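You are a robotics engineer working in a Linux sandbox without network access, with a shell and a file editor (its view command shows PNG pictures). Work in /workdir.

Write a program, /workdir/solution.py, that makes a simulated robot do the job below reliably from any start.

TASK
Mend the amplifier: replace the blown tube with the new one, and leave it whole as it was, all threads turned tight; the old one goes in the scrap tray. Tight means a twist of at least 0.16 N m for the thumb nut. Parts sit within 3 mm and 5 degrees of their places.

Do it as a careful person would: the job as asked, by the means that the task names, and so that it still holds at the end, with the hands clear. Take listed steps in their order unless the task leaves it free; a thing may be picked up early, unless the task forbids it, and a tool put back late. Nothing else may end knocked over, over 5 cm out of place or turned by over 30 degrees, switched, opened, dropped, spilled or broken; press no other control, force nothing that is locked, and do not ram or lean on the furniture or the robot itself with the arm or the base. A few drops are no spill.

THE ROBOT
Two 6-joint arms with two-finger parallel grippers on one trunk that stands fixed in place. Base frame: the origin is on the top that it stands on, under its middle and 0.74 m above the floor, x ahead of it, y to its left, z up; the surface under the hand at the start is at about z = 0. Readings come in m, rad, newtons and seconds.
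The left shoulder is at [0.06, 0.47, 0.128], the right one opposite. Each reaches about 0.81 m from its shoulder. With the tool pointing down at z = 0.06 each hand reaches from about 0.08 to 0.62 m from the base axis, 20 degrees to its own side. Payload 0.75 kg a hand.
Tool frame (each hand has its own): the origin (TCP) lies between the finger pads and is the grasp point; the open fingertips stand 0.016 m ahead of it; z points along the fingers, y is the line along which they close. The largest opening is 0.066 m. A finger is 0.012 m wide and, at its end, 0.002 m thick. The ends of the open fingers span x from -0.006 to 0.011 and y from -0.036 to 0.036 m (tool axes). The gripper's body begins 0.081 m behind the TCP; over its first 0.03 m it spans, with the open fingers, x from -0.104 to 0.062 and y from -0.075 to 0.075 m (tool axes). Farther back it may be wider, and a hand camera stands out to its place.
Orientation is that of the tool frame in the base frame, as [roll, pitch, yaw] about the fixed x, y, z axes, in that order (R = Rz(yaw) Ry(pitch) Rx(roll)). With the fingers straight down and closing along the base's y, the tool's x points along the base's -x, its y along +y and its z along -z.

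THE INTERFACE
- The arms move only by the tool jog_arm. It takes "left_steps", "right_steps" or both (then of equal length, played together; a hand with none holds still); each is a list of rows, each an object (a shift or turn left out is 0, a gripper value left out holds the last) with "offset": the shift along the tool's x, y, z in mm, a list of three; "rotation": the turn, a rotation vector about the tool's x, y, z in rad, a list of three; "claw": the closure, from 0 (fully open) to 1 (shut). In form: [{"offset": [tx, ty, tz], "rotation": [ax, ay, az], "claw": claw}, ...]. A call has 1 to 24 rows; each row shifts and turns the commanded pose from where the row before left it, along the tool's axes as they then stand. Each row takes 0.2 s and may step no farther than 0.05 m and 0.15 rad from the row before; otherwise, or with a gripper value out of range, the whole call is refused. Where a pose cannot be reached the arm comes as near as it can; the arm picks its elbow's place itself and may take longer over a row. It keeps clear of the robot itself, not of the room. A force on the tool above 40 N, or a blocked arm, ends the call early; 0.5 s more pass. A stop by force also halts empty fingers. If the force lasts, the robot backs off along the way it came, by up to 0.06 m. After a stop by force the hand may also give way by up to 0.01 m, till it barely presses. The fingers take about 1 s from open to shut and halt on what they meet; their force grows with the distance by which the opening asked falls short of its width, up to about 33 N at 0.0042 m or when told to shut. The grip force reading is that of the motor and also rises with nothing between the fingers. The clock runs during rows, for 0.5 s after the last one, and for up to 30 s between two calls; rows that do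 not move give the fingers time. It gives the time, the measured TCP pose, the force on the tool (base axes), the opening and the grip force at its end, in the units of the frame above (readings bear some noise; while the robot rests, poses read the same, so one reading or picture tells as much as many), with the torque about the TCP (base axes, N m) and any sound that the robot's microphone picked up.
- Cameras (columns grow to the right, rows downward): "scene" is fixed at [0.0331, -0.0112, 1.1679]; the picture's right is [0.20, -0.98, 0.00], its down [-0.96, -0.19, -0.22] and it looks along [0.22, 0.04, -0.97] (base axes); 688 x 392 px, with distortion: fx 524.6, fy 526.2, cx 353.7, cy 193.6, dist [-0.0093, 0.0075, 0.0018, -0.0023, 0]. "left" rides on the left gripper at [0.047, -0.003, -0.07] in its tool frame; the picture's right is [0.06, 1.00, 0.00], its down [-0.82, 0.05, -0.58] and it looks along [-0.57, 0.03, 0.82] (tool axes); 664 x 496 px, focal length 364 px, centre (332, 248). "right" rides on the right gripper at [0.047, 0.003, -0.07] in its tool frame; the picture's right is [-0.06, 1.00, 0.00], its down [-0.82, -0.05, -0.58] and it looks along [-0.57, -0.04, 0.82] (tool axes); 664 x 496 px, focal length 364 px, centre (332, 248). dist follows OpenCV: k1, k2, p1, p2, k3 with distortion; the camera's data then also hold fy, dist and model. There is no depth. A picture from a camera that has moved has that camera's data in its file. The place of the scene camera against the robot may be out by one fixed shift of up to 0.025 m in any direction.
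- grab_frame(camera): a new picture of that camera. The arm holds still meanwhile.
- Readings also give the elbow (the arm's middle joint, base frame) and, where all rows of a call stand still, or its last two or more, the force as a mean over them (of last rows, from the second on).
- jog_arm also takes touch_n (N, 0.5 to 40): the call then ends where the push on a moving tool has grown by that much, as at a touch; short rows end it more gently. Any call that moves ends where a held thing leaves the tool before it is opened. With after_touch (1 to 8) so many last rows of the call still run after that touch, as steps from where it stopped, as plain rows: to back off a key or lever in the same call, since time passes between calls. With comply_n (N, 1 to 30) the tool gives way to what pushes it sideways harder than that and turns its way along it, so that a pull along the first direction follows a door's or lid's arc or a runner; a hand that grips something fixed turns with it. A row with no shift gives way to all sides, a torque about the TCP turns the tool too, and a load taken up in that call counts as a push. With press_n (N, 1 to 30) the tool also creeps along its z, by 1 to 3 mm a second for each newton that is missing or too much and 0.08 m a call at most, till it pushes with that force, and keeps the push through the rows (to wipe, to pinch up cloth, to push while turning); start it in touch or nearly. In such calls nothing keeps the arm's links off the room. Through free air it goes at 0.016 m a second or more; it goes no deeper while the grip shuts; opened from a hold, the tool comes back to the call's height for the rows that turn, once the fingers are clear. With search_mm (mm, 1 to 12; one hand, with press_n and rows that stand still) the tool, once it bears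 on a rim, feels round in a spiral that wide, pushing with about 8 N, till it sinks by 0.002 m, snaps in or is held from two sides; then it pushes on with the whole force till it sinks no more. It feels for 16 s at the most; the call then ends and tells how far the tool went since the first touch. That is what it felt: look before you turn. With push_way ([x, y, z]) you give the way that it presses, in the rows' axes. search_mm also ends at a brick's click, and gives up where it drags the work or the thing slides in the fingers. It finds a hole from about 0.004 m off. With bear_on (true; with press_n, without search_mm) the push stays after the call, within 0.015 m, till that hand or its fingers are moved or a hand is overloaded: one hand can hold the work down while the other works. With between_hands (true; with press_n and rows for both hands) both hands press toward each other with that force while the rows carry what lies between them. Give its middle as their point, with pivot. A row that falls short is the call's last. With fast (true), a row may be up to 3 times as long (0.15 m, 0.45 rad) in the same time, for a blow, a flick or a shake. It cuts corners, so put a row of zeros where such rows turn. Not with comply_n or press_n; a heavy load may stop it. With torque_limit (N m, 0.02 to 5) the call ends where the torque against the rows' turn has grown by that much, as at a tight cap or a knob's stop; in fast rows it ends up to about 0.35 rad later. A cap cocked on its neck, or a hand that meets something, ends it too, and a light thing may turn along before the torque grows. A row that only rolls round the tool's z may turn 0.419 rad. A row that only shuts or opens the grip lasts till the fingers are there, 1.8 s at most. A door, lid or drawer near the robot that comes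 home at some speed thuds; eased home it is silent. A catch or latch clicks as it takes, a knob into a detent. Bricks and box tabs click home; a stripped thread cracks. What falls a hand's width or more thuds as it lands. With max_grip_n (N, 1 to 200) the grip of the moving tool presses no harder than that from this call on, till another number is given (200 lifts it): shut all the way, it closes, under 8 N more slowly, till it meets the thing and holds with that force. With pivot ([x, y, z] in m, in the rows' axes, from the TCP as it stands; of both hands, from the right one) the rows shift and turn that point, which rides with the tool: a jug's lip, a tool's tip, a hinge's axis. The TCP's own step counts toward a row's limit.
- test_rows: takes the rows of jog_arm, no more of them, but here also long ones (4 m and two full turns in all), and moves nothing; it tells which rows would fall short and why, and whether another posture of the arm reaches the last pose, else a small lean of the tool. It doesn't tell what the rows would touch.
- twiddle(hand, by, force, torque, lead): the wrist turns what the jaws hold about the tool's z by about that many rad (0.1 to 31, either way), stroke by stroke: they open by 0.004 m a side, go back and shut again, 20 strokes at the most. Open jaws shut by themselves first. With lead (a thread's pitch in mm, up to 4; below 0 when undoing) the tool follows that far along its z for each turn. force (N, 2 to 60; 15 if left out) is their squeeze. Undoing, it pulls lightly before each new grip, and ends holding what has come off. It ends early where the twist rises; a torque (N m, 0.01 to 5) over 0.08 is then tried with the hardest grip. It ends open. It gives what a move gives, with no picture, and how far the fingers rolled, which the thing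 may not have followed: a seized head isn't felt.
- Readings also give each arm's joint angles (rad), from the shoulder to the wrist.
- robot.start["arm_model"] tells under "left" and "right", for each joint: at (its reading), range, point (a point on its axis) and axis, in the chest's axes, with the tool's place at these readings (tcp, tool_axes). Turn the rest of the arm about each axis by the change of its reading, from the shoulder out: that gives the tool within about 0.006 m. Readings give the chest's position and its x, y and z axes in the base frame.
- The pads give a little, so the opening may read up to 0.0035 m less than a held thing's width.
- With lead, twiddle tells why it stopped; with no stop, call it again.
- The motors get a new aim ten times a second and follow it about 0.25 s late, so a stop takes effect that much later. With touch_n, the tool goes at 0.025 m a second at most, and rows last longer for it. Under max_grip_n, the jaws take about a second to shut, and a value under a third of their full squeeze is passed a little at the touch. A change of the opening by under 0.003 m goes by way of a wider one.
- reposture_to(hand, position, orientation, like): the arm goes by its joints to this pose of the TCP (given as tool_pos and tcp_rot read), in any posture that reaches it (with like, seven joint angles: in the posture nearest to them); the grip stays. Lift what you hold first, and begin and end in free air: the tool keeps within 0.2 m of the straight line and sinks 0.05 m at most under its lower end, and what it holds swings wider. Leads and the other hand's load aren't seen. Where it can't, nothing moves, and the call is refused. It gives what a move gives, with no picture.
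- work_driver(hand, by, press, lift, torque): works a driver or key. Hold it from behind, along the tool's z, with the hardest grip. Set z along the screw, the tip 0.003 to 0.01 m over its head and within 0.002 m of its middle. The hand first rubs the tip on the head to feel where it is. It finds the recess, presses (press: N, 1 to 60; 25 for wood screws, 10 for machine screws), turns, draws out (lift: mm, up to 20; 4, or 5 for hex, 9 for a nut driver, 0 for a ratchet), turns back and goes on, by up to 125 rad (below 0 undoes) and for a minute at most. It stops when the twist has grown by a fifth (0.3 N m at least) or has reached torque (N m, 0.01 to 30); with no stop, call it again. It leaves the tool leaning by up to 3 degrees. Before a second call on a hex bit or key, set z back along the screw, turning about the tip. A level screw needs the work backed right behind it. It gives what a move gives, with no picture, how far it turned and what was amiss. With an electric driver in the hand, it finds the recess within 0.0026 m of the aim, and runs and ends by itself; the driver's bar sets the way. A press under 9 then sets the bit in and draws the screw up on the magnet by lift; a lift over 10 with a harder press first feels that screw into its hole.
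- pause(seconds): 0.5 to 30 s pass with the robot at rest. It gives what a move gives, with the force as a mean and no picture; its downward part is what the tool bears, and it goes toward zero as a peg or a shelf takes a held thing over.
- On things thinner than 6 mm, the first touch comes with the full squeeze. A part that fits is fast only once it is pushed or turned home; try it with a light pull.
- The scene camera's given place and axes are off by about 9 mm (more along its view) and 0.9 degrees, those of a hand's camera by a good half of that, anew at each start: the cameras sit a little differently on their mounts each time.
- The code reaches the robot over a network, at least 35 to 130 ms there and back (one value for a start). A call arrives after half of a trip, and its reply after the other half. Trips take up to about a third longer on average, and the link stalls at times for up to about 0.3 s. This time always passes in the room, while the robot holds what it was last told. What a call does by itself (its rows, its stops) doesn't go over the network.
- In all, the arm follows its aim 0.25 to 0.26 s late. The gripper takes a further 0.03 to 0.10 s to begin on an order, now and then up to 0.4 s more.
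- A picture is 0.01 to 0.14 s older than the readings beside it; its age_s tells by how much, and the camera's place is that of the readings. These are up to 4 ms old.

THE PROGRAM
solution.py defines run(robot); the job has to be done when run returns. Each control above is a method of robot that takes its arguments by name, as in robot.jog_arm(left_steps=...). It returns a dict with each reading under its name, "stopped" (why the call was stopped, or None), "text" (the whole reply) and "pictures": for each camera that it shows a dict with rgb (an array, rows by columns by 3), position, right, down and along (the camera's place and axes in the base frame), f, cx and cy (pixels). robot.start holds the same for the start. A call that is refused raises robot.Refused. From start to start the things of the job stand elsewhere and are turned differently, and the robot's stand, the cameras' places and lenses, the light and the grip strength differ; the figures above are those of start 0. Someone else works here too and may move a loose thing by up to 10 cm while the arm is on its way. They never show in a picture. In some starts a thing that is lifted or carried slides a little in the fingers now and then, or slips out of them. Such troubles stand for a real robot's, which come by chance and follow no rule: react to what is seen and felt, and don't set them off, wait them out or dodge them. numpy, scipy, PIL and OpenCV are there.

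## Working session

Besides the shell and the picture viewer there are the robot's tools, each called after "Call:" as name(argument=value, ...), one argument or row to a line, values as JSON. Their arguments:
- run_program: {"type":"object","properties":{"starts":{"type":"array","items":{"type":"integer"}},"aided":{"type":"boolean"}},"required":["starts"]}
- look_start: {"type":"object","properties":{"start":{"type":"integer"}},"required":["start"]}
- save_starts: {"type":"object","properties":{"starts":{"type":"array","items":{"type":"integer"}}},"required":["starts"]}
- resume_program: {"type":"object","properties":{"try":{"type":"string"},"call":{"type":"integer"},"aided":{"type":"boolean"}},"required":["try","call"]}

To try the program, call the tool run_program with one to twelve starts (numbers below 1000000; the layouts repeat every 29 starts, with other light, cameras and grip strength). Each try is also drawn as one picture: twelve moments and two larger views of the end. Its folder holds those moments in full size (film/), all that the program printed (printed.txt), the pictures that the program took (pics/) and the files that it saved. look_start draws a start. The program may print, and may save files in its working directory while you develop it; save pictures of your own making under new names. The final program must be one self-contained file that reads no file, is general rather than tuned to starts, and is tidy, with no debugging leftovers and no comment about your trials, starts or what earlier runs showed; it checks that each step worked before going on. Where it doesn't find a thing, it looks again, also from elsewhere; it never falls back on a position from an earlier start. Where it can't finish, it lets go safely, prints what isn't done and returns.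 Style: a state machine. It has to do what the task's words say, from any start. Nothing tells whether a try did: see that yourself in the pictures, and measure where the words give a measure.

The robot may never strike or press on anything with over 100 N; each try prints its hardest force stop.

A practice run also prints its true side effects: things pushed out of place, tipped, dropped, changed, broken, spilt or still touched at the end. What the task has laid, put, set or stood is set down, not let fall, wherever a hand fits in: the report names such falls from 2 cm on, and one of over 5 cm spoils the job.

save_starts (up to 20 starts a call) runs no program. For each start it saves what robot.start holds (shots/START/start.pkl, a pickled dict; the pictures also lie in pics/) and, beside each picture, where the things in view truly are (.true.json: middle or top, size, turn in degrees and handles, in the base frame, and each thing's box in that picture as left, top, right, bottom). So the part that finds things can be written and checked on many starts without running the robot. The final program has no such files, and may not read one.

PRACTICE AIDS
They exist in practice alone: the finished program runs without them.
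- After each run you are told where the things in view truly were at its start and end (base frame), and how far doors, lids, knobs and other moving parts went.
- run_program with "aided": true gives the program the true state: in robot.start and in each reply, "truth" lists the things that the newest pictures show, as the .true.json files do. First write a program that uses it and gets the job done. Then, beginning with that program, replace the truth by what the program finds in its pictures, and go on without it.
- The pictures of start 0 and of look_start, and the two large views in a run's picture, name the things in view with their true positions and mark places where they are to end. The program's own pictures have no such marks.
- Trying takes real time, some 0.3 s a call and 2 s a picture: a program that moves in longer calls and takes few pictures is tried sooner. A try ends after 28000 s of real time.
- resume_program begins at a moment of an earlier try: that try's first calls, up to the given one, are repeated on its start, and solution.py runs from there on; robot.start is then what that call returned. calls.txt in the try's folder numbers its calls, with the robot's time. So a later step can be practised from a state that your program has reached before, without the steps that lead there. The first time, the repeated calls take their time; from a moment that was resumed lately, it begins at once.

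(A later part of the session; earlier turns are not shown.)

Call:
run_program(
  starts=[150,301,214,324,330,209],
  aided=true,
)

```text
start 150: the program ran to its end; ended at 960 s after 516 calls; force stops 0; side effects: none; picture: runs/030_start150/film.png
truly, at the start (base frame, m): tube cage middle [0.297, -0.23, 0.123], turned -90.0 degrees; rectifier tube middle [0.297, -0.286, 0.102], turned -90.0 degrees; new tube middle [0.031, -0.108, 0.043], turned 119.0 degrees; thumb nut middle [0.297, -0.104, 0.068], turned -90.0 degrees; thumb nut middle [0.297, -0.356, 0.068], turned -90.0 degrees; blown tube middle [0.297, -0.23, 0.102], turned -90.0 degrees; scrap tray inside top [0.392, 0.005, 0.004], turned -90.0 degrees; tuner washer middle [0.338, 0.395, 0.016], turned 90.0 degrees; bass tuner middle [0.365, 0.537, 0.027], turned -90.0 degrees; peg board middle [0.357, 0.415, 0.01], turned -90.0 degrees; tuner nut middle [0.376, 0.395, 0.012], turned 90.0 degrees; tuner washer middle [0.338, 0.355, 0.016], turned 90.0 degrees; bass tuner middle [0.365, 0.591, 0.027], turned -90.0 degrees; tuner nut middle [0.376, 0.355, 0.012], turned 90.0 degrees; bass neck middle [0.467, 0.416, 0.016], turned -90.0 degrees; bass tuner middle [0.365, 0.645, 0.027], turned -90.0 degrees
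truly, at the end (base frame, m): tube cage middle [0.298, -0.229, 0.123], turned -90.0 degrees; rectifier tube middle [0.297, -0.286, 0.102], turned -90.0 degrees; new tube middle [0.297, -0.23, 0.102], turned -89.0 degrees; thumb nut middle [0.297, -0.104, 0.067], turned -141.0 degrees; thumb nut middle [0.297, -0.356, 0.067], turned -91.0 degrees; blown tube middle [0.397, -0.001, 0.019], turned -102.0 degrees; scrap tray inside top [0.392, 0.005, 0.004], turned -90.0 degrees; tuner washer middle [0.338, 0.395, 0.016], turned 90.0 degrees; bass tuner middle [0.365, 0.537, 0.027], turned -90.0 degrees; tuner washer middle [0.338, 0.355, 0.016], turned 90.0 degrees; peg board middle [0.357, 0.415, 0.01], turned -90.0 degrees; tuner nut middle [0.376, 0.395, 0.012], turned 90.0 degrees; bass tuner middle [0.365, 0.591, 0.027], turned -90.0 degrees; tuner nut middle [0.376, 0.355, 0.012], turned 90.0 degrees; bass tuner middle [0.365, 0.645, 0.027], turned -90.0 degrees; tube amplifier middle [0.33, -0.23, 0.062], turned -90.0 degrees
The amplifier is mended and the blown tube is in the scrap tray.

start 301: the program ran to its end; ended at 985 s after 520 calls; force stops 0; side effects: none; picture: runs/030_start301/film.png
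truly, at the start (base frame, m): tube cage middle [0.297, -0.23, 0.123], turned -90.0 degrees; rectifier tube middle [0.297, -0.286, 0.102], turned -90.0 degrees; new tube middle [0.082, -0.095, 0.043], turned 48.0 degrees; thumb nut middle [0.297, -0.104, 0.068], turned -90.0 degrees; thumb nut middle [0.297, -0.356, 0.068], turned -90.0 degrees; blown tube middle [0.297, -0.23, 0.102], turned -90.0 degrees; scrap tray inside top [0.392, 0.005, 0.004], turned -90.0 degrees; tube amplifier middle [0.331, -0.23, 0.062], turned -90.0 degrees; tuner washer middle [0.338, 0.395, 0.016], turned 90.0 degrees; bass tuner middle [0.365, 0.537, 0.027], turned -90.0 degrees; peg board middle [0.357, 0.415, 0.01], turned -90.0 degrees; tuner nut middle [0.376, 0.395, 0.012], turned 90.0 degrees; tuner washer middle [0.338, 0.355, 0.016], turned 90.0 degrees; bass tuner middle [0.365, 0.591, 0.027], turned -90.0 degrees; tuner nut middle [0.376, 0.355, 0.012], turned 90.0 degrees; bass neck middle [0.467, 0.416, 0.016], turned -90.0 degrees
truly, at the end (base frame, m): tube cage middle [0.297, -0.23, 0.123], turned -89.0 degrees; rectifier tube middle [0.297, -0.287, 0.102], turned -89.0 degrees; new tube middle [0.296, -0.231, 0.102], turned -90.0 degrees; thumb nut middle [0.294, -0.105, 0.067], turned -104.0 degrees; thumb nut middle [0.297, -0.357, 0.067], turned -112.0 degrees; blown tube middle [0.401, 0.014, 0.019], turned -91.0 degrees; scrap tray inside top [0.392, 0.005, 0.004], turned -90.0 degrees; peg board middle [0.357, 0.415, 0.01], turned -90.0 degrees; tube amplifier middle [0.329, -0.231, 0.062], turned -89.0 degrees; bass neck middle [0.467, 0.416, 0.016], turned -90.0 degrees; amplifier leaflet middle [0.585, -0.328, 0.133], turned -87.0 degrees; gold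 pole piece middle [0.299, -0.816, 0.017], turned 90.0 degrees; silver pole piece middle [0.335, -0.816, 0.017], turned 90.0 degrees
The amplifier is mended and the blown tube is in the scrap tray.

start 214: the program ran to its end; ended at 1011 s after 533 calls; force stops 0; side effects: none; picture: runs/030_start214/film.png
truly, at the start (base frame, m): tube cage middle [0.297, -0.23, 0.123], turned -90.0 degrees; rectifier tube middle [0.297, -0.286, 0.102], turned -90.0 degrees; new tube middle [0.082, -0.095, 0.043], turned 48.0 degrees; thumb nut middle [0.297, -0.104, 0.068], turned -90.0 degrees; thumb nut middle [0.297, -0.356, 0.068], turned -90.0 degrees; blown tube middle [0.297, -0.23, 0.102], turned -90.0 degrees; scrap tray inside top [0.392, 0.005, 0.004], turned -90.0 degrees; tube amplifier middle [0.331, -0.23, 0.062], turned -90.0 degrees; tuner washer middle [0.338, 0.395, 0.016], turned 90.0 degrees; bass tuner middle [0.365, 0.537, 0.027], turned -90.0 degrees; peg board middle [0.357, 0.415, 0.01], turned -90.0 degrees; tuner nut middle [0.376, 0.395, 0.012], turned 90.0 degrees; tuner washer middle [0.338, 0.355, 0.016], turned 90.0 degrees; bass tuner middle [0.365, 0.591, 0.027], turned -90.0 degrees; tuner nut middle [0.376, 0.355, 0.012], turned 90.0 degrees; bass neck middle [0.467, 0.416, 0.016], turned -90.0 degrees
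truly, at the end (base frame, m): tube cage middle [0.298, -0.23, 0.123], turned -90.0 degrees; rectifier tube middle [0.297, -0.286, 0.102], turned -90.0 degrees; new tube middle [0.297, -0.23, 0.102], turned -90.0 degrees; thumb nut middle [0.297, -0.104, 0.067], turned -96.0 degrees; thumb nut middle [0.297, -0.356, 0.067], turned -101.0 degrees; blown tube middle [0.387, 0.009, 0.02], turned -92.0 degrees; scrap tray inside top [0.392, 0.005, 0.004], turned -90.0 degrees; tube amplifier middle [0.331, -0.23, 0.062], turned -90.0 degrees; bass neck middle [0.467, 0.416, 0.016], turned -90.0 degrees; amplifier leaflet middle [0.585, -0.328, 0.133], turned -87.0 degrees; silver pole piece middle [0.335, -0.816, 0.017], turned 90.0 degrees
The amplifier is mended and the blown tube is in the scrap tray.

start 324: the program ran to its end; ended at 918 s after 500 calls; force stops 0; side effects: none; picture: runs/030_start324/film.png
truly, at the start (base frame, m): tube cage middle [0.297, -0.23, 0.123], turned -90.0 degrees; new tube middle [0.031, -0.108, 0.043], turned 119.0 degrees; thumb nut middle [0.297, -0.104, 0.068], turned -90.0 degrees; thumb nut middle [0.297, -0.356, 0.068], turned -90.0 degrees; scrap tray inside top [0.392, 0.005, 0.004], turned -90.0 degrees; tuner washer middle [0.338, 0.395, 0.016], turned 90.0 degrees; bass tuner middle [0.365, 0.537, 0.027], turned -90.0 degrees; peg board middle [0.357, 0.415, 0.01], turned -90.0 degrees; tuner nut middle [0.376, 0.395, 0.012], turned 90.0 degrees; tuner washer middle [0.338, 0.355, 0.016], turned 90.0 degrees; bass tuner middle [0.365, 0.591, 0.027], turned -90.0 degrees; tuner nut middle [0.376, 0.355, 0.012], turned 90.0 degrees; tube amplifier middle [0.331, -0.23, 0.062], turned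 -90.0 degrees; bass neck middle [0.467, 0.416, 0.016], turned -90.0 degrees; bass tuner middle [0.365, 0.645, 0.027], turned -90.0 degrees; bass tuner middle [0.365, 0.699, 0.027], turned -90.0 degrees
truly, at the end (base frame, m): tube cage middle [0.296, -0.231, 0.123], turned -90.0 degrees; rectifier tube middle [0.297, -0.286, 0.102], turned -90.0 degrees; new tube middle [0.297, -0.23, 0.102], turned -90.0 degrees; thumb nut middle [0.297, -0.104, 0.067], turned -39.0 degrees; thumb nut middle [0.297, -0.356, 0.067], turned -95.0 degrees; blown tube middle [0.386, 0.007, 0.02], turned -89.0 degrees; scrap tray inside top [0.392, 0.005, 0.004], turned -90.0 degrees; tuner washer middle [0.338, 0.395, 0.016], turned 90.0 degrees; bass tuner middle [0.365, 0.537, 0.027], turned -90.0 degrees; tuner washer middle [0.338, 0.355, 0.016], turned 90.0 degrees; peg board middle [0.357, 0.415, 0.01], turned -90.0 degrees; tuner nut middle [0.376, 0.395, 0.012], turned 90.0 degrees; bass tuner middle [0.365, 0.591, 0.027], turned -90.0 degrees; tuner nut middle [0.376, 0.355, 0.012], turned 90.0 degrees; bass tuner middle [0.365, 0.645, 0.027], turned -90.0 degrees; tube amplifier middle [0.33, -0.23, 0.062], turned -90.0 degrees
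The amplifier is mended and the blown tube is in the scrap tray.

start 330: the program ran to its end; ended at 935 s after 489 calls; force stops 0; side effects: none; picture: runs/030_start330/film.png
truly, at the start (base frame, m): tube cage middle [0.297, -0.23, 0.123], turned -90.0 degrees; rectifier tube middle [0.297, -0.286, 0.102], turned -90.0 degrees; new tube middle [0.082, -0.095, 0.043], turned 48.0 degrees; thumb nut middle [0.297, -0.104, 0.068], turned -90.0 degrees; thumb nut middle [0.297, -0.356, 0.068], turned -90.0 degrees; blown tube middle [0.297, -0.23, 0.102], turned -90.0 degrees; scrap tray inside top [0.392, 0.005, 0.004], turned -90.0 degrees; tuner washer middle [0.338, 0.395, 0.016], turned 90.0 degrees; bass tuner middle [0.365, 0.537, 0.027], turned -90.0 degrees; peg board middle [0.357, 0.415, 0.01], turned -90.0 degrees; tuner nut middle [0.376, 0.395, 0.012], turned 90.0 degrees; tuner washer middle [0.338, 0.355, 0.016], turned 90.0 degrees; bass tuner middle [0.365, 0.591, 0.027], turned -90.0 degrees; tuner nut middle [0.376, 0.355, 0.012], turned 90.0 degrees; bass neck middle [0.467, 0.416, 0.016], turned -90.0 degrees; bass tuner middle [0.365, 0.645, 0.027], turned -90.0 degrees
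truly, at the end (base frame, m): tube cage middle [0.298, -0.229, 0.123], turned -90.0 degrees; rectifier tube middle [0.297, -0.286, 0.102], turned -90.0 degrees; new tube middle [0.297, -0.23, 0.102], turned -90.0 degrees; thumb nut middle [0.297, -0.104, 0.067], turned -93.0 degrees; thumb nut middle [0.297, -0.356, 0.067], turned -94.0 degrees; blown tube middle [0.403, 0.008, 0.02], turned -88.0 degrees; scrap tray inside top [0.392, 0.005, 0.004], turned -90.0 degrees; peg board middle [0.357, 0.415, 0.01], turned -90.0 degrees; tuner washer middle [0.338, 0.355, 0.016], turned 90.0 degrees; tuner nut middle [0.376, 0.355, 0.012], turned 90.0 degrees; tube amplifier middle [0.331, -0.23, 0.062], turned -90.0 degrees; bass neck middle [0.467, 0.416, 0.016], turned -90.0 degrees; amplifier leaflet middle [0.585, -0.328, 0.133], turned -87.0 degrees; silver pole piece middle [0.335, -0.816, 0.017], turned 90.0 degrees
The amplifier is mended and the blown tube is in the scrap tray.

start 209: the program ran to its end; ended at 914 s after 477 calls; force stops 0; side effects: none; picture: runs/030_start209/film.png
truly, at the start (base frame, m): tube cage middle [0.247, -0.08, 0.123], turned -90.0 degrees; rectifier tube middle [0.247, -0.136, 0.102], turned -90.0 degrees; new tube middle [0.115, 0.267, 0.043], turned -148.0 degrees; thumb nut middle [0.247, 0.046, 0.068], turned -90.0 degrees; thumb nut middle [0.247, -0.206, 0.068], turned -90.0 degrees; blown tube middle [0.247, -0.08, 0.102], turned -90.0 degrees; scrap tray inside top [0.342, 0.155, 0.004], turned -90.0 degrees; tube amplifier middle [0.281, -0.08, 0.062], turned -90.0 degrees; tube rest middle [0.197, 0.145, 0.01], turned -90.0 degrees; scrap tray middle [0.342, 0.155, 0.016], turned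 -90.0 degrees; amplifier leaflet middle [0.537, -0.194, 0.133], turned -91.0 degrees
truly, at the end (base frame, m): tube cage middle [0.248, -0.079, 0.123], turned -90.0 degrees; thumb nut middle [0.247, 0.046, 0.067], turned -122.0 degrees; thumb nut middle [0.247, -0.206, 0.067], turned -110.0 degrees; tuner nut middle [0.326, 0.505, 0.012], turned 90.0 degrees; tuner nut middle [0.326, 0.545, 0.012], turned 90.0 degrees; peg board middle [0.307, 0.565, 0.01], turned -90.0 degrees; gold pole piece middle [0.249, -0.666, 0.017], turned 90.0 degrees; silver pole piece middle [0.285, -0.666, 0.017], turned 90.0 degrees; bass neck middle [0.417, 0.566, 0.016], turned -90.0 degrees; bass tuner middle [0.315, 0.687, 0.027], turned -90.0 degrees; pole holder middle [0.267, -0.73, 0.007], turned -90.0 degrees; bass tuner middle [0.315, 0.741, 0.027], turned -90.0 degrees; cream bobbin middle [0.372, -0.74, 0.007], turned -90.0 degrees; tube rest middle [0.197, 0.145, 0.01], turned -90.0 degrees; bass neck leaflet middle [0.59, 0.56, 0.133], turned -90.0 degrees; bass tuner middle [0.315, 0.795, 0.027], turned -90.0 degrees
The amplifier is mended and the blown tube is in the scrap tray.
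```

```bash
cd /workdir && tools/odd '030*' 2>&1 | tail -60 | cut -c1-250; cat tools/odd
```

```text
150 | undo.lx5#21 undo.rx3#95 start.lx2#391 wind.lx4#419 |  | noalign 0
209 | undo.lx3#33 undo.rx3#82 find.bx1#196 pick.nx2#200 | FAIL#23n FAIL#24n FAIL#26n FAIL#176s FAIL#196b  | noalign 0
214 | undo.lx5#21 undo.rx3#99 pick.rx4#277 recover.rx3#286 find.rx1#290 wind.lx4#446 | FAIL#79l !!#277pick.r(the right thumb nut left the fingers) !!#295pick.r(the right hand has met something) !!#310pick.r(the right hand has met something)  | noalig
301 | undo.lx5#21 undo.rx3#97 wind.lx4#390 tighten.lx3#427 | FAIL#78l !!#450tighten.l(e tool; the commanded pose is now the measured one)  | noalign 0
324 | undo.lx5#21 undo.rx3#99 plug_in.nx2#223 wind.lx4#417 | FAIL#79l  | noalign 0
330 | undo.lx5#21 undo.rx3#97 wind.lx4#397 | FAIL#78l  | noalign 0
#!/usr/bin/env python3
# only the unusual things of each run
import sys,glob,re,collections
for d in sorted(glob.glob('/workdir/runs/'+sys.argv[1]),key=lambda d:int(d.split('start')[-1])):
    o=[];T=open(d+'/dev.txt').read(); n=collections.Counter(); first={}
    for l in T.split('\n'):
        if l.startswith('==='):
            p=l.split(); s=p[2].replace('_nut','')+'.'+p[3][0]; n[s]+=1; first.setdefault(s,p[1]); at=p[1]
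        if l.startswith('!!!'): o.append('!!'+at+s+'('+l[12:][-50:]+')')
        if 'FAIL' in l: o.append('FAIL'+l.split()[0]+l.split()[2][0])
    usual={'undo.l':2,'undo.r':2,'wind.l':2,'wind.r':2,'pick.c':2,'tighten.l':2,'tighten.r':2}
    al=[(m[0],float(m[1])) for m in re.findall(r'(#\d+) +f\d+ look/align ([\d.]+)',T)]
    print(d.split('start')[-1],'|',*[f'{s}x{k}{first[s]}' for s,k in n.items() if k>usual.get(s,1) or s[:4]=='hand' or s[:4]=='find' and s!='find.n'],'|',*o[:6],'+%d'%(len(o)-6) if len(o)>6 else '','| noalign',sum(a<.5 for _,a in al))
```

```bash
cd /workdir && tools/seg 030_start301 425 480 2>&1 | cut -c1-220
```

```text
#425 t859 r 11 g=10 | [294.3 -96.5 81.8][-14.6 -14.8] hd -89.8 F[-1 2 -0] Tz-0.01 w23.8
#426 t863 r 7 g=10 | [294.2 -96.7 81.8][-14.7 -14.8] hd -89.5 F[-1 -0 -0] Tz0.06 w23.8
#427 t865 r 3 | [294.9 -96.9 82.1][-14.7 -15.0] hd -45.4 F[0 1 0] Tz-0.02 w33.7
=== #427 tighten_nut left nut
#428   f208 take_in/align 0.58 n52 chi0.4
#428   locate left nut: ok f209 0.92/0.72 n65 of1 [0.1 126.1 59.3][-0.1 -0.1] yaw -92.1 d0.1mm 0.1deg TRUE-est[0.9 -0.1 1.2] yaw 116 tilt 0
#429 t866 r 3 | [294.3 -96.9 81.0][-14.8 -14.8] hd -45.2 F[-1 -1 0] Tz0.00 w33.7
#430 t869 r 6 g=200 | [294.8 -96.7 81.4][-14.8 -14.9] hd 0.0 F[-1 -2 -1] Tz0.02 w23.8
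#431 t870 r 3 | [294.4 -96.6 81.3][-14.7 -14.8] hd -5.2 F[-1 0 1] Tz0.06 w23.4
#432 t871 r 3 | [294.3 -97.0 81.3][-14.9 -14.7] hd -10.9 F[-0 -2 -1] Tz0.05 w23.1
#433 t873 r 3 | [294.3 -97.0 81.3][-14.9 -14.7] hd -16.5 F[-1 -2 0] Tz0.08 w23.1
#434 t874 r 3 | [294.3 -97.0 81.3][-14.9 -14.7] hd -22.7 F[-0 0 0] Tz-0.04 w22.8
#435 t875 r 3 | [294.3 -97.0 81.3][-14.9 -14.7] hd -28.3 F[-1 -1 1] Tz-0.01 w22.4
#436 t876 r 3 | [294.3 -97.0 81.3][-14.9 -14.7] hd -34.2 F[0 -2 1] Tz0.06 w22.4
#437 t878 r 3 | [294.1 -97.4 81.4][-15.0 -14.7] hd -39.8 F[-0 0 2] Tz-0.02 w22.1
#438 t879 r 3 | [294.1 -97.4 81.4][-15.0 -14.7] hd -45.1 F[1 -1 0] Tz0.04 w22.1
#439 t880 r 3 | [294.1 -97.4 81.4][-15.0 -14.7] hd -50.5 F[0 -0 0] Tz0.05 w22.1
#440 t881 r 3 | [294.1 -97.4 81.4][-15.0 -14.7] hd -56.0 F[-0 1 2] Tz-0.06 w22.4
#441 t882 r 3 | [294.1 -97.4 81.4][-15.0 -14.7] hd -62.1 F[0 0 1] Tz0.01 w22.4
#442 t884 r 3 | [294.1 -97.4 81.4][-15.0 -14.7] hd -67.8 F[0 1 1] Tz-0.01 w22.8
#443 t885 r 3 | [294.1 -97.4 81.4][-15.0 -14.7] hd -73.9 F[-0 -0 1] Tz-0.01 w23.1
#444 t886 r 3 | [294.1 -97.4 81.4][-15.0 -14.7] hd -79.7 F[0 0 1] Tz0.00 w23.1
#445 t887 r 3 | [294.1 -97.5 80.5][-15.1 -14.7] hd -85.2 F[-2 -4 0] Tz0.07 w23.4
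#446 t888 r 3 | [293.2 -97.4 80.6][-15.1 -14.7] hd -90.6 F[-0 -2 0] Tz0.07 w23.4
#447 t890 r 1 | [294.3 -97.9 80.7][-15.2 -14.7] hd -91.5 F[-0 -2 -1] Tz-0.03 w34.3
#448 t891 r 2 | [295.2 -97.0 81.0][-14.9 -14.7] hd -45.1 F[1 1 0] Tz-0.04 w34.3
#449 t892 r 6 | [295.5 -97.3 108.3][-15.3 -14.7] hd -44.9 F[1 2 -1] Tz0.00 w34.3
#450   f210 take_in/align 0.78 n111 chi0.5
#450   locate left nut: ok f211 0.97/0.81 n70 of1 [0.0 125.9 58.9][-0.1 -0.1] yaw -92.5 d0.5mm 0.4deg TRUE-est[1.0 0.1 1.6] yaw 24 tilt 0
=== #450 tighten_nut left nut
#451 t894 r 1 | [295.6 -97.0 108.1][-15.3 -14.7] hd -44.9 F[0 2 1] Tz-0.03 w34.3
#452 t895 r 3 | [295.3 -97.8 109.0][-15.2 -14.7] hd -45.1 F[2 6 0] Tz-0.05 w34.3
#453   f212 take_in/align 0.77 n109 chi0.5
#453   locate left nut: ok f213 0.99/0.79 n71 of1 [0.0 125.9 58.9][-0.0 -0.2] yaw -92.1 d0.0mm 0.4deg TRUE-est[1.0 0.1 1.6] yaw 24 tilt 0
#454 t897 r 5 | [295.0 -97.4 84.2][-14.5 -14.9] hd -44.9 F[-0 -2 -0] Tz0.00 w34.3
#455 t899 r 3 | [295.0 -97.3 83.2][-14.5 -14.9] hd -45.1 F[-1 -2 0] Tz-0.04 w34.3
#456 t900 r 3 | [294.7 -97.6 79.0][-15.0 -14.9] hd -44.9 F[1 -0 0] Tz0.01 w34.3
#457 t904 r 6 g=200 | [291.0 -96.4 80.3][-15.0 -15.1] hd -0.5 F[-2 -0 2] Tz-0.14 w23.4
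#458 t905 r 3 | [290.7 -96.3 80.2][-14.9 -14.9] hd -3.8 F[-2 -2 0] Tz0.10 w23.4
#459 t907 r 3 | [290.3 -96.2 80.1][-14.9 -14.8] hd -5.8 F[-2 -2 1] Tz0.08 w23.1
#460 t908 r 3 | [290.7 -96.1 80.2][-14.9 -15.0] hd -11.2 F[-0 -0 1] Tz0.15 w23.1
#461 t909 r 3 | [290.7 -96.1 80.2][-14.9 -15.0] hd -12.9 F[-2 -0 1] Tz0.14 w23.1
#462 t910 r 3 | [290.7 -96.1 80.2][-14.9 -15.0] hd -15.1 F[-2 2 2] Tz0.10 w22.8
#463 t912 r 3 | [290.7 -96.1 80.2][-14.9 -15.0] hd -16.3 F[-1 0 0] Tz0.14 w22.8
#464 t913 r 3 | [290.8 -95.7 80.1][-14.8 -15.0] hd -18.0 F[-1 -2 -1] Tz0.19 w22.8
#465 t914 r 3 | [290.9 -95.6 80.7][-14.8 -15.0] hd -19.8 F[-1 -2 1] Tz0.23 w22.8
#466 t915 r 3 | [291.1 -95.1 80.3][-14.8 -15.0] hd -21.3 F[-1 -4 -1] Tz0.26 w22.8
#467 t916 r 3 | [291.1 -95.1 80.3][-14.8 -15.0] hd -23.3 F[0 2 2] Tz0.09 w22.8
#468 t918 r 3 | [291.5 -95.2 80.4][-14.8 -15.1] hd -28.8 F[-1 -0 2] Tz0.21 w22.8
#469 t919 r 3 | [291.5 -95.2 80.4][-14.8 -15.1] hd -30.4 F[0 0 1] Tz0.21 w22.8
#470 t920 r 3 | [291.5 -95.2 80.4][-14.8 -15.1] hd -32.1 F[-2 -2 2] Tz0.36 w22.8
#471 t921 r 3 | [291.5 -95.2 80.4][-14.8 -15.1] hd -33.6 F[-0 1 2] Tz0.22 w22.8
#472 t922 r 3 | [291.2 -94.6 80.4][-14.7 -15.2] hd -35.5 F[-1 -2 0] Tz0.28 w22.4
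#473 t924 r 3 | [291.2 -94.6 80.4][-14.7 -15.2] hd -37.0 F[0 3 0] Tz0.24 w22.4
#474 t925 r 3 | [291.2 -94.6 80.4][-14.7 -15.2] hd -39.2 F[1 3 1] Tz0.14 w22.4
#475 t926 r 3 | [291.1 -94.8 79.8][-14.7 -15.2] hd -40.2 F[0 2 -0] Tz0.22 w22.4
#476 t927 r 3 | [291.1 -94.8 79.8][-14.7 -15.2] hd -41.9 F[0 4 1] Tz0.21 w22.4
#477 t929 r 3 | [290.5 -93.9 79.7][-14.5 -15.2] hd -43.9 F[1 4 1] Tz0.16 w22.4
#478 t930 r 3 | [290.5 -93.9 79.7][-14.5 -15.2] hd -45.3 F[2 1 -0] Tz0.27 w22.4
#479 t931 r 3 | [290.6 -93.8 79.7][-14.5 -15.2] hd -47.5 F[1 3 1] Tz0.15 w22.4
#480 t932 r 3 | [290.3 -93.3 79.5][-14.3 -15.2] hd -49.3 F[0 3 -0] Tz0.18 w22.4
```

```bash
cd /workdir && tools/seg 030_start214 277 335 2>&1 | cut -c1-220
```

```text
#277   f164 take_in/align 0.98 n126 chi0.3
#277   locate cage: ok f165 0.96/0.84 n77 of1 [0.8 -0.1 57.9][-0.1 0.0] yaw -0.1 d0.4mm 0.1deg TRUE-est[0.2 0.1 -0.4] yaw 0 tilt 0
=== #277 pick right nut
#278 t556 r 1 | [300.3 -229.4 234.2][2.3 -1.8] hd 89.6 F[0 -0 0] Tz-0.01 w34.1
#279 t560 l 17 | [216.9 468.7 282.0][-0.7 -0.4] hd -0.3 F[-2 1 -2] Tz0.02 w66.0
#280 t562 r 6 | [338.1 -358.6 235.5][15.4 -0.2] hd 91.1 F[0 0 -1] Tz-0.02 w34.1
#281 t564 r 6 | [337.1 -353.8 112.2][15.2 0.7] hd 91.1 F[-1 -0 -0] Tz0.00 w34.1
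#282   f166 take_in/align 0.70 n122 chi0.7
#282   locate right nut: ok f167 0.96/0.84 n69 of1 [39.2 -126.9 57.4][0.0 0.1] yaw 91.3 d0.1mm 0.1deg TRUE-est[-0.3 -0.1 1.1] yaw 22 tilt 0
#283 t566 r 4 | [336.9 -355.8 92.3][15.2 0.6] hd 91.7 F[2 0 -0] Tz0.05 w34.1
#284 t567 r 4 | [337.3 -357.2 79.7][15.0 0.3] hd 91.3 F[-1 -0 -0] Tz-0.01 w34.1
#285 t568 r 2 g=200 | [337.3 -357.1 79.7][15.0 0.3] hd 91.5 F[0 1 2] Tz0.02 w22.1
#286 t571 r 9 | [337.2 -357.3 97.9][14.9 0.3] hd 91.1 F[0 -0 -0] Tz0.03 w0.0 stopped in row 9 (right hand): the held thing left the tool
!!! TROUBLE the right nut left the fingers
=== #286 recover right nut
#287 t572 l 1 | [217.5 469.1 282.5][-0.6 -0.5] hd -0.3 F[-0 -1 2] Tz-0.05 w66.0
#288 t573 r 1 | [336.6 -357.0 98.0][15.0 0.5] hd 91.1 F[-2 1 -0] Tz-0.02 w12.0
#289 t576 r 8 | [336.5 -357.1 138.7][14.8 0.6] hd 90.8 F[2 0 -2] Tz-0.02 w12.0
#290   f168 take_in/align 0.97 n84 chi0.1
=== #290 find right nut
#291 t577 r 4 | [330.5 -394.3 189.7][14.9 -2.4] hd 80.4 F[-0 -0 -1] Tz-0.02 w12.0
#292 t579 r 1 | [330.5 -394.5 189.6][14.9 -2.4] hd 80.4 F[2 -1 -0] Tz0.00 w65.4
#293   f169 take_in/align 0.97 n189 chi0.5
#293   locate right nut: ok f171 0.95/0.81 n35 of7 [38.7 -128.8 57.7][-0.0 0.0] yaw 0.2 d18.0mm 90.7deg TRUE-est[0.3 -0.2 0.8] yaw 25 tilt 0
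#294 t584 r 18 | [376.9 -354.0 167.2][0.2 15.2] hd -179.9 F[-2 -1 -0] Tz0.03 w65.4
#295   f177 take_in/align 0.90 n112 chi0.9
#295   locate right nut: ok f178 0.95/0.63 n77 of1 [38.3 -129.1 57.6][-0.0 -0.0] yaw 0.2 d0.5mm 0.1deg TRUE-est[0.7 0.1 0.9] yaw 25 tilt 0
=== #295 pick right nut
#296 t586 r 3 | [375.9 -355.3 168.5][-0.1 15.2] hd 179.9 F[1 0 -1] Tz0.02 w65.4
#297   f179 take_in/align 0.91 n112 chi0.7
#297   locate right nut: ok f180 0.95/0.38 n42 of1 [38.2 -129.1 57.6][0.0 -0.0] yaw 0.1 d0.1mm 0.2deg TRUE-est[0.8 0.1 0.9] yaw 25 tilt 0
#298 t591 r 21 | [315.3 -389.8 169.9][12.9 -7.7] hd 60.5 F[5 1 1] Tz0.01 w65.4
#299   f181 take_in/align 0.95 n179 chi0.7
#299   locate right nut: ok f182 0.93/0.66 n81 of1 [38.8 -128.9 57.8][-0.0 0.0] yaw 0.2 d0.6mm 0.2deg TRUE-est[0.2 -0.1 0.7] yaw 25 tilt 0
#300 t593 r 1 | [315.5 -389.9 170.3][13.0 -7.7] hd 60.1 F[2 1 0] Tz0.03 w34.5
#301 t595 r 5 | [332.2 -358.9 114.6][10.7 -10.5] hd 45.3 F[0 -1 0] Tz0.03 w34.5
#302   f183 take_in/align 0.71 n108 chi0.7
#302   locate right nut: ok f184 0.96/0.85 n69 of1 [39.4 -128.6 57.0][0.0 0.1] yaw 0.7 d1.0mm 0.5deg TRUE-est[-0.4 -0.4 1.5] yaw 25 tilt 0
#303 t597 r 5 | [333.9 -356.9 91.5][10.6 -10.3] hd 45.4 F[-1 -0 0] Tz0.06 w34.5
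#304 t599 r 4 | [336.8 -355.2 82.9][11.4 -11.0] hd 45.8 F[-7 -2 12] Tz0.26 w34.5
#305 t600 r 3 | [337.1 -355.3 82.8][11.3 -10.9] hd 45.8 F[-3 -1 17] Tz0.26 w34.5
#306 t601 r 1 | [337.1 -355.3 82.8][11.3 -10.9] hd 45.8 F[-4 -1 8] Tz0.19 w34.5
!!! TROUBLE the right hand has met something
=== #306 recover right nut
#307 t602 l 1 | [217.2 469.1 282.0][-0.6 -0.6] hd -0.3 F[0 -0 0] Tz-0.02 w66.0
#308 t602 r 1 | [337.1 -355.3 82.8][11.3 -10.9] hd 45.8 F[-5 -0 6] Tz0.05 w40.4
#309 t604 r 8 | [338.3 -355.4 121.0][11.1 -10.7] hd 45.8 F[1 -0 1] Tz0.00 w40.4
#310   f185 take_in/align 0.96 n82 chi0.1
=== #310 pick right nut
#311 t606 r 4 | [306.9 -380.3 171.1][9.5 -11.7] hd 39.7 F[0 -0 -1] Tz-0.03 w40.4
#312 t608 r 1 | [306.8 -380.0 171.2][9.6 -11.7] hd 39.6 F[1 1 -0] Tz0.01 w66.0
#313   f186 take_in/align 0.79 n140 chi1.2
#313   locate right nut: ok f187 0.93/0.82 n41 of1 [39.1 -128.7 57.0][0.0 0.0] yaw 1.0 d0.3mm 0.3deg TRUE-est[-0.1 -0.3 1.5] yaw 25 tilt 0
#314 t613 r 21 | [376.0 -370.1 165.4][5.4 14.5] hd 159.9 F[-1 -0 -1] Tz-0.02 w66.0
#315   f188 take_in/align 0.77 n100 chi0.8
#315   locate right nut: ok f189 0.94/0.87 n83 of1 [38.2 -129.2 57.5][-0.0 0.0] yaw 0.7 d1.1mm 0.3deg TRUE-est[0.8 0.2 1.0] yaw 25 tilt 0
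#316 t615 r 1 | [376.4 -369.9 164.9][5.3 14.3] hd 160.0 F[-1 -0 -1] Tz-0.02 w34.1
#317 t618 r 9 | [337.1 -359.2 111.6][17.6 10.8] hd 121.0 F[4 0 0] Tz0.05 w34.1
#318   f190 take_in/align 0.73 n73 chi1.4
#318   locate right nut: ok f191 0.97/0.85 n70 of1 [38.4 -129.1 57.5][-0.0 0.1] yaw -0.0 d0.2mm 0.7deg TRUE-est[0.6 0.1 1.0] yaw 25 tilt 0
#319 t619 r 4 | [335.4 -357.9 93.5][18.3 10.6] hd 120.1 F[-2 0 0] Tz0.01 w34.1
#320 t621 r 3 | [338.9 -357.3 91.9][18.3 10.8] hd 120.0 F[-2 -0 2] Tz0.09 w33.5
#321 t622 r 4 | [339.5 -360.9 82.7][18.3 10.3] hd 121.4 F[-8 -5 13] Tz0.04 w32.5
#322 t623 r 3 | [339.9 -360.6 82.7][18.4 10.1] hd 121.4 F[-11 -7 18] Tz0.08 w31.9
#323 t624 r 1 | [339.9 -360.9 82.6][18.3 10.1] hd 121.8 F[-8 -3 3] Tz0.12 w32.8
!!! TROUBLE the right hand has met something
=== #323 recover right nut
#324 t625 l 1 | [216.9 468.5 282.4][-0.6 -0.6] hd -0.3 F[-0 1 0] Tz0.00 w66.0
#325 t626 r 1 | [338.3 -363.0 82.6][18.0 10.6] hd 123.1 F[-14 -6 9] Tz0.09 w37.4
#326 t628 r 8 | [340.5 -364.2 120.2][17.9 10.5] hd 122.0 F[-1 0 -1] Tz-0.01 w39.9
#327   f192 take_in/align 0.97 n84 chi0.3
=== #327 pick right nut
#328 t630 r 4 | [360.2 -391.6 169.7][13.2 7.4] hd 119.2 F[1 0 -1] Tz0.00 w39.9
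#329 t631 r 1 | [359.7 -392.1 169.7][13.1 7.6] hd 119.2 F[-1 -0 -2] Tz-0.02 w65.9
#330   f193 take_in/align 0.77 n137 chi0.8
#330   locate right nut: ok f194 0.95/0.80 n40 of1 [38.0 -128.9 57.4][-0.1 -0.0] yaw -0.2 d0.5mm 0.3deg TRUE-est[1.0 -0.1 1.1] yaw 25 tilt 0
#331 t633 r 3 | [360.5 -391.3 200.7][12.9 7.5] hd 118.8 F[0 -0 -2] Tz-0.01 w65.9
#332 t639 r 24 | [330.4 -344.4 202.1][0.7 0.1] hd -52.6 F[4 1 1] Tz-0.01 w65.9
#333 t640 r 3 | [329.5 -343.1 201.7][0.0 -0.2] hd -60.0 F[2 1 1] Tz-0.04 w65.9
#334 t641 r 3 | [329.5 -344.4 177.7][-0.0 -0.0] hd -59.8 F[-2 -1 -1] Tz0.01 w65.9
#335   f195 take_in/align 0.96 n125 chi0.7
#335   locate right nut: ok f196 0.88/0.86 n76 of1 [38.3 -129.4 57.5][-0.1 -0.0] yaw -0.5 d0.6mm 0.3deg TRUE-est[0.7 0.4 1.0] yaw 25 tilt 0
```

```bash
cd /workdir && cat src/40_arm.py
```

```text
# ---------------------------------------------------------------- arms

LIGHT, FIRM, HARD = 10, 20, 200     # grip limits in N


class Calibration:
    """A Kalman filter over the amplifier's place, the arms' joint errors and the cameras' errors."""

    OFFSET, SLACK, MOUNT = slice(0, 6), slice(6, 12), slice(12, 18)
    SLACK_SPREAD = np.array([0.15, 0.1, 0.1, 0.25, 0.25, 0.25]) * DEG
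    DRIFT = np.array([0.05, 0.15, 0.2, 0.3, 0.3, 0.1]) * DEG

    def __init__(self):
        arm = np.r_[np.full(6, 2 * DEG), self.SLACK_SPREAD, np.full(3, 0.35 * DEG), 4 * MM, 4 * MM, 8 * MM]
        scene = np.r_[np.full(3, 0.7 * DEG), 8 * MM, 8 * MM, 16 * MM]
        self.x = np.zeros(45)
        self.cov = np.diag(np.r_[np.zeros(3), arm, arm, scene] ** 2)
        self.index = dict(left=np.arange(3, 21), right=np.arange(21, 39), scene=np.arange(39, 45))

    @property
    def amplifier(self):
        return flat_pose(*self.x[:3])

    def set_amplifier(self, pose, spread):
        self.x[:3] = *pose[:2, 3], bearing(pose[:3, 0])
        self.cov[:3, :3] += np.diag([spread, spread, 3 * spread]) ** 2

    def age(self, side, travel):
        """Let the joint errors wander over this much joint travel."""
        slack, offset = self.index[side][self.SLACK], self.index[side][self.OFFSET]
        kept = np.exp(-0.1 - abs(travel) / 0.03)
        self.x[slack] *= kept
        self.cov[slack] *= kept[:, None]
        self.cov[:, slack] *= kept
        self.cov[slack, slack] += self.SLACK_SPREAD ** 2 * (1 - kept ** 2)
        self.cov[offset, offset] += self.DRIFT ** 2 * min(norm(travel[:5]), 1.5)

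    def update(self, view, solids, camera, least_score, **options):
        fit = Fit([view], solids, lambda _, x: camera(self.x + x), self.cov, **options)
        good = fit.score >= least_score and fit.count >= 20
        if good:
            self.x, self.cov = self.x + fit.x, fit.cov
        return good


class Lag:
    """Learns how far each joint trails its command: by a sag, and by friction along its way."""

    FRICTION = np.array([2.5, 7.5, 6.5, 3.0, 3.5, 2.5]) * 1e-3

    def __init__(self):
        self.x = np.c_[np.zeros(6), self.FRICTION]
        self.cov = np.array([np.diag([5e-3, 0.4 * friction]) ** 2 for friction in self.FRICTION])

    def lead(self, way):
        return self.x[:, 0] + self.x[:, 1] * way

    def doubt(self, spread):
        self.cov[:, 0, 0] += spread ** 2

    def learn(self, way, travel, lag):
        self.doubt(1e-3 + 0.02 * min(norm(travel), 0.4))
        for k in np.flatnonzero(abs(way) == 1):
            slope = np.array([1, way[k]])
            noise = 1.2e-3 + 0.02 * min(norm(travel), 0.3)
            gain = self.cov[k] @ slope / (slope @ self.cov[k] @ slope + noise ** 2)
            self.x[k] += gain * np.clip(lag[k] - slope @ self.x[k], -0.025, 0.025)
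            self.cov[k] -= np.outer(gain, slope @ self.cov[k])
        self.x = self.x.clip([-0.07, 0], [0.07, 0.03])


class Arm:
    """One arm: its kinematics, its moves and its camera."""

    UPPER, ELBOW_SET, FOREARM, HAND = 0.3, 0.05955, 0.3, 0.1997
    LOWEST = np.array([-3.05, -1.81, 0.5, -3.05, 0.1, -3.05])
    PASSABLE = np.array([-3.05, -1.81, 0.38, -3.05, 0.1, -3.05])
    HIGHEST = np.array([3.05, 1.22, 3.1, 3.05, 2.199, 3.05])
    WIDEST = 66 * MM

    def __init__(self, robot, side, calibration):
        self.robot, self.side, self.calibration = robot, side, calibration
        start = robot.start
        self.shoulder = np.add(start['chest position'], start['arm_model'][side]['point'][1]).round(3)
        self.foot = FOOT.moved(frame(None, self.shoulder * [1, 1, 0]))
        mirror = 1 if side == 'left' else -1
        axes = [[0.06 * mirror, -0.8165, -0.5742], [0.9982, 0.049 * mirror, 0.0345 * mirror], [0, -0.5752, 0.818]]
        self.stated_mount = frame(Rotation.from_matrix(axes).as_matrix(), (0.0473, -0.003 * mirror, -0.069))
        self.signs = np.array([-mirror, 1, 1, -mirror, 1, -mirror])
        self.sounds = ''
        self.note(start)
        self.aim = self.joints.copy()
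        self.lag = Lag()
        self.joints_at_picture = self.joints
        self.held = None

    # ---- kinematics

    def forward(self, q):
        base = turn(UP * q[0])
        upper, fore = base @ turn([0, q[1], 0]), base @ turn([0, q[1] + q[2], 0])
        tool = fore @ turn(UP * q[3]) @ turn([0, q[4], 0]) @ turn(UP * q[5])
        wrist = self.shoulder + upper @ [self.ELBOW_SET, 0, self.UPPER] + fore[:, 2] * self.FOREARM
        return frame(tool, wrist + tool[:, 2] * self.HAND)

    def links(self, q):
        """Where the shoulder, the elbow and the wrist are."""
        elbow = self.shoulder + turn(UP * q[0]) @ turn([0, q[1], 0]) @ [self.ELBOW_SET, 0, self.UPPER]
        return np.array([self.shoulder, elbow, apply(self.forward(q), (0, 0, -self.HAND))])

    def solids(self, pose=None):
        """The whole arm as it stands, or with the hand at a pose."""
        pose = self.pose if pose is None else pose
        shoulder, elbow, wrist = self.links(self.inverse(pose)) / MM
        return (placed(GRIPPER + finger_solids(self.width, None, whole=True), pose)
                + [self.foot, rod(shoulder, elbow, 55), rod(elbow, wrist, 40)])

    def own_room(self, pose, points):
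        """How far points of the hand stay from where the robot, going by its readings, guards itself."""
        q = self.inverse(pose) - self.offsets()
        points, (shoulder, elbow, _) = apply(self.forward(q), points), self.links(q)
        upper = norm(points[:, None] - np.linspace(shoulder, elbow, 9), axis=2).min() - 0.07
        return min(upper, self.foot.distance(points).min() - 0.015, *(s.distance(points).min() for s in TRUNK))

    def inverse(self, pose):
        """Joint angles, elbow up; out of reach the elbow comes out straight."""
        wrist = pose[:3, 3] - self.HAND * pose[:3, 2] - self.shoulder
        out, span, upper = norm(wrist[:2]), norm(wrist), math.hypot(self.UPPER, self.ELBOW_SET)
        bend = math.acos(np.clip((upper ** 2 + span ** 2 - self.FOREARM ** 2) / (2 * upper * span), -1, 1))
        lift = math.atan2(out, wrist[2]) - bend
        fore = math.atan2(out - upper * math.sin(lift), wrist[2] - upper * math.cos(lift))
        lift -= math.atan2(self.ELBOW_SET, self.UPPER)
        m = (turn(UP * bearing(wrist)) @ turn([0, fore, 0])).T @ pose[:3, :3]
        return np.array([bearing(wrist), lift, fore - lift, math.atan2(m[1, 2], m[0, 2]),
                         math.acos(np.clip(m[2, 2], -1, 1)), math.atan2(m[2, 1], -m[2, 0])])

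    def errors(self, x=None):
        return (self.calibration.x if x is None else x)[self.calibration.index[self.side]]

    def offsets(self, x=None):
        return self.errors(x)[Calibration.OFFSET] + self.errors(x)[Calibration.SLACK]

    def mount(self, x=None):
        return self.stated_mount @ step_pose(self.errors(x)[Calibration.MOUNT])

    @property
    def pose(self):
        return self.forward(self.joints + self.offsets())

    def leeway(self, pose, lowest=LOWEST):
        """How far, in rad, the nearest joint is from its limit; below zero out of reach."""
        q = self.inverse(pose) - self.offsets()
        return min((q - lowest).min(), (self.HIGHEST - q).min())

    def outward(self, pose):
        return (pose[:3, 3] - self.shoulder) * [1, 1, 0]

    def drawn_in(self, pose, reach):
        """The pose, brought within this reach of the arm's base."""
        out = self.outward(pose)
        return shifted(pose, unit(out) * min(reach - norm(out), 0))

    def leaned(self, pose):
        """The pose, with the fingers leaned away from the shoulder as far as its reach needs."""
        axis = np.cross(unit(self.outward(pose)), UP)
        for lean in np.arange(0, 60) * DEG:
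            result = swung(pose, axis * lean, pose[:3, 3])
            q = self.inverse(result) - self.offsets()
            if q[2] > self.LOWEST[2] and q[4] < self.HIGHEST[4] - 0.03:
                return result
        return pose

    # ---- moves

    def note(self, reply):
        self.reply = reply
        self.joints = np.delete(reply[f'{self.side}_joint angles'], 2) * self.signs
        self.width = reply[f'{self.side}_width']
        self.force = np.array(reply[f'{self.side}_force'])
        self.torque = np.array(reply[f'{self.side}_ft_torque'])
        self.sounds += str(reply.get('heard', ''))

    @property
    def twist(self):
        """The torque against tightening: the lesser of those about the vertical and the tool's axis."""
        return min(self.torque @ UP, -self.torque @ self.pose[:3, 2])

    def lose_aim(self):
        """The robot has changed the commanded pose by itself: take it to be where the arm is."""
        self.aim = self.joints.copy()
        self.lag.x[:, 0] = 0
        self.lag.doubt(0.01)

    def play(self, rows, may_stop=False, **options):
        """Play rows.  A stop is a trouble unless it is awaited, and so is an emptied hand."""
        for first in range(0, len(rows), 24):
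            self.note(self.robot.jog_arm(**{f'{self.side}_steps': rows[first:first + 24]}, **options))
            if self.reply['stopped'] or 'press_n' in options:
                self.lose_aim()
            if self.held and self.width < 0.4 * self.held.WIDTH:
                thing = self.held
                thing.hand_to(None)
                thing.sure = False
                raise Trouble(f'the {thing.name} left the fingers')
            if self.reply['stopped'] and not may_stop:
                raise Trouble(f'the {self.side} hand was stopped: {self.reply["stopped"]}')
            if any(float(gap) > 4 * MM for gap in re.findall(r'would meet[^;]*; short by ([\d.]+) m', self.reply['text'])):
                raise Trouble(f'the {self.side} arm would meet the robot')

    def between(self, first, last, pace, spin=0.14):
        """Poses on the straight way between two sets of joint angles; the wrist rolls as it must."""
        ends = []
        for q in (first, last):
            pose = self.forward(q)
            lean, heading = split(pose, -UP)
            ends.append(np.r_[pose[:3, 3], lean, q[0] - q[5] + wrap(heading - q[0] + q[5])])
        change = ends[1] - ends[0]
        count = max(1, math.ceil(norm(change[:3]) / pace), math.ceil((norm(change[3:6]) + abs(change[6])) / spin))
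        return [frame(turn(s[3:6]), s[:3]) @ hand_pose((0, 0, 0), s[6]) for s in np.linspace(*ends, count + 1)]

    def rows_to(self, aim, pace=0.035):
        way, self.aim = self.between(self.aim, aim, pace), aim
        steps = [pose_step(inv(a) @ b) for a, b in zip(way, way[1:])]
        return [dict(offset=(s[3:] / MM).tolist(), rotation=s[:3].tolist()) for s in steps]

    def roll_rows(self, angle, spin=0.418):
        count = max(1, math.ceil(abs(angle) / spin))
        self.aim = self.aim + [0, 0, 0, 0, 0, angle]
        return [dict(rotation=[0.0, 0.0, float(angle / count)])] * count

    def move(self, pose, pace=0.035, free=True, **options):
        """Go straight to a pose, leading each joint by its lag, which a free move also learns."""
        goal = self.inverse(pose) - self.offsets()
        if norm(self.forward(goal + self.offsets()) - pose) > 1 * MM:
            raise Trouble(f'the {self.side} hand cannot reach {pose[:3, 3].round(3)}')
        travel = goal - self.joints
        way = np.sign(travel) * (abs(travel) > 1.0e-3)
        ahead = goal + self.lag.lead(way)
        self.play(self.rows_to(ahead, pace) + [{}] + self.rows_to(goal + self.lag.lead(0.3 * way)), **options)
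        if free:
            if norm(self.force) > 16 and norm(self.miss(pose)) > 3 * MM:
                self.relax()
                raise Trouble(f'the {self.side} hand has met something')
            self.lag.learn(way, travel, ahead - self.joints)

    def miss(self, pose, point=(0, 0, 0)):
        """From where a point of the tool is to where it would be at this pose."""
        return apply(pose, point) - apply(self.pose, point)

    def settle(self, pose, within=0.8 * MM, point=(0, 0, 0), tries=4):
        """Move slowly in free air till a point of the tool is in place; heights count half."""
        for _ in range(tries):
            self.move(pose, 0.012)
            if norm(self.miss(pose, point) * [1, 1, 0.5]) < within:
                break

    def relax(self):
        """Stop pushing on whatever the hand touches."""
        self.play(self.rows_to(self.joints + self.lag.lead(0)))

    def lower(self, pose, depth):
        """Go down from a pose in small steps till something bears the hand."""
        for down in np.arange(2.5 * MM, depth, 2.5 * MM):
            before, goal = self.pose[2, 3], raised(pose, -down)
            self.move(goal, 4 * MM, free=False)
            if self.miss(goal)[2] < -2 * MM and before - self.pose[2, 3] < 1.5 * MM and self.force[2] > 3:
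                break
        self.relax()

    def press(self, force, **options):
        self.play([{}] * 8, may_stop=True, press_n=force, push_way=(-self.pose[2, :3]).tolist(), **options)

    def rise(self, height, pace=0.015):
        self.move(self.leaned(raised(self.pose, height)), pace)

    def opening(self, width):
        return dict(claw=float(np.clip(1 - width / self.WIDEST, 0, 1)))

    def open(self, width=WIDEST):
        if self.held:
            self.held.hand_to(None)
        self.play([self.opening(width)])

    def grip(self):
        self.play([dict(claw=1.0), {}], max_grip_n=HARD)

    def stroke(self, back, angle, squeeze, **options):
        """Open a little, roll back, shut on the nut and roll it by an angle."""
        rows = [self.opening(Nut.OPENING)] + self.roll_rows(back) + [{}, dict(claw=1.0)] + self.roll_rows(angle)
        self.play(rows, max_grip_n=squeeze, **options)

    # ---- camera

    def view_of(self, picture):
        view = View(picture)
        self.calibration.age(self.side, self.joints - self.joints_at_picture)
        self.joints_at_picture = self.joints
        view.pose = self.pose @ self.mount()
        return view

    def see_fingers(self, view):
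        """Learn the camera's place on the hand from the fingers' outlines."""
        def keep(points):
            return points[:, 2] > np.where(points[:, 0] < 0, -22 * MM, -12 * MM)
        return self.calibration.update(view, finger_solids(self.width), self.mount, 0.65, keep=keep)
```

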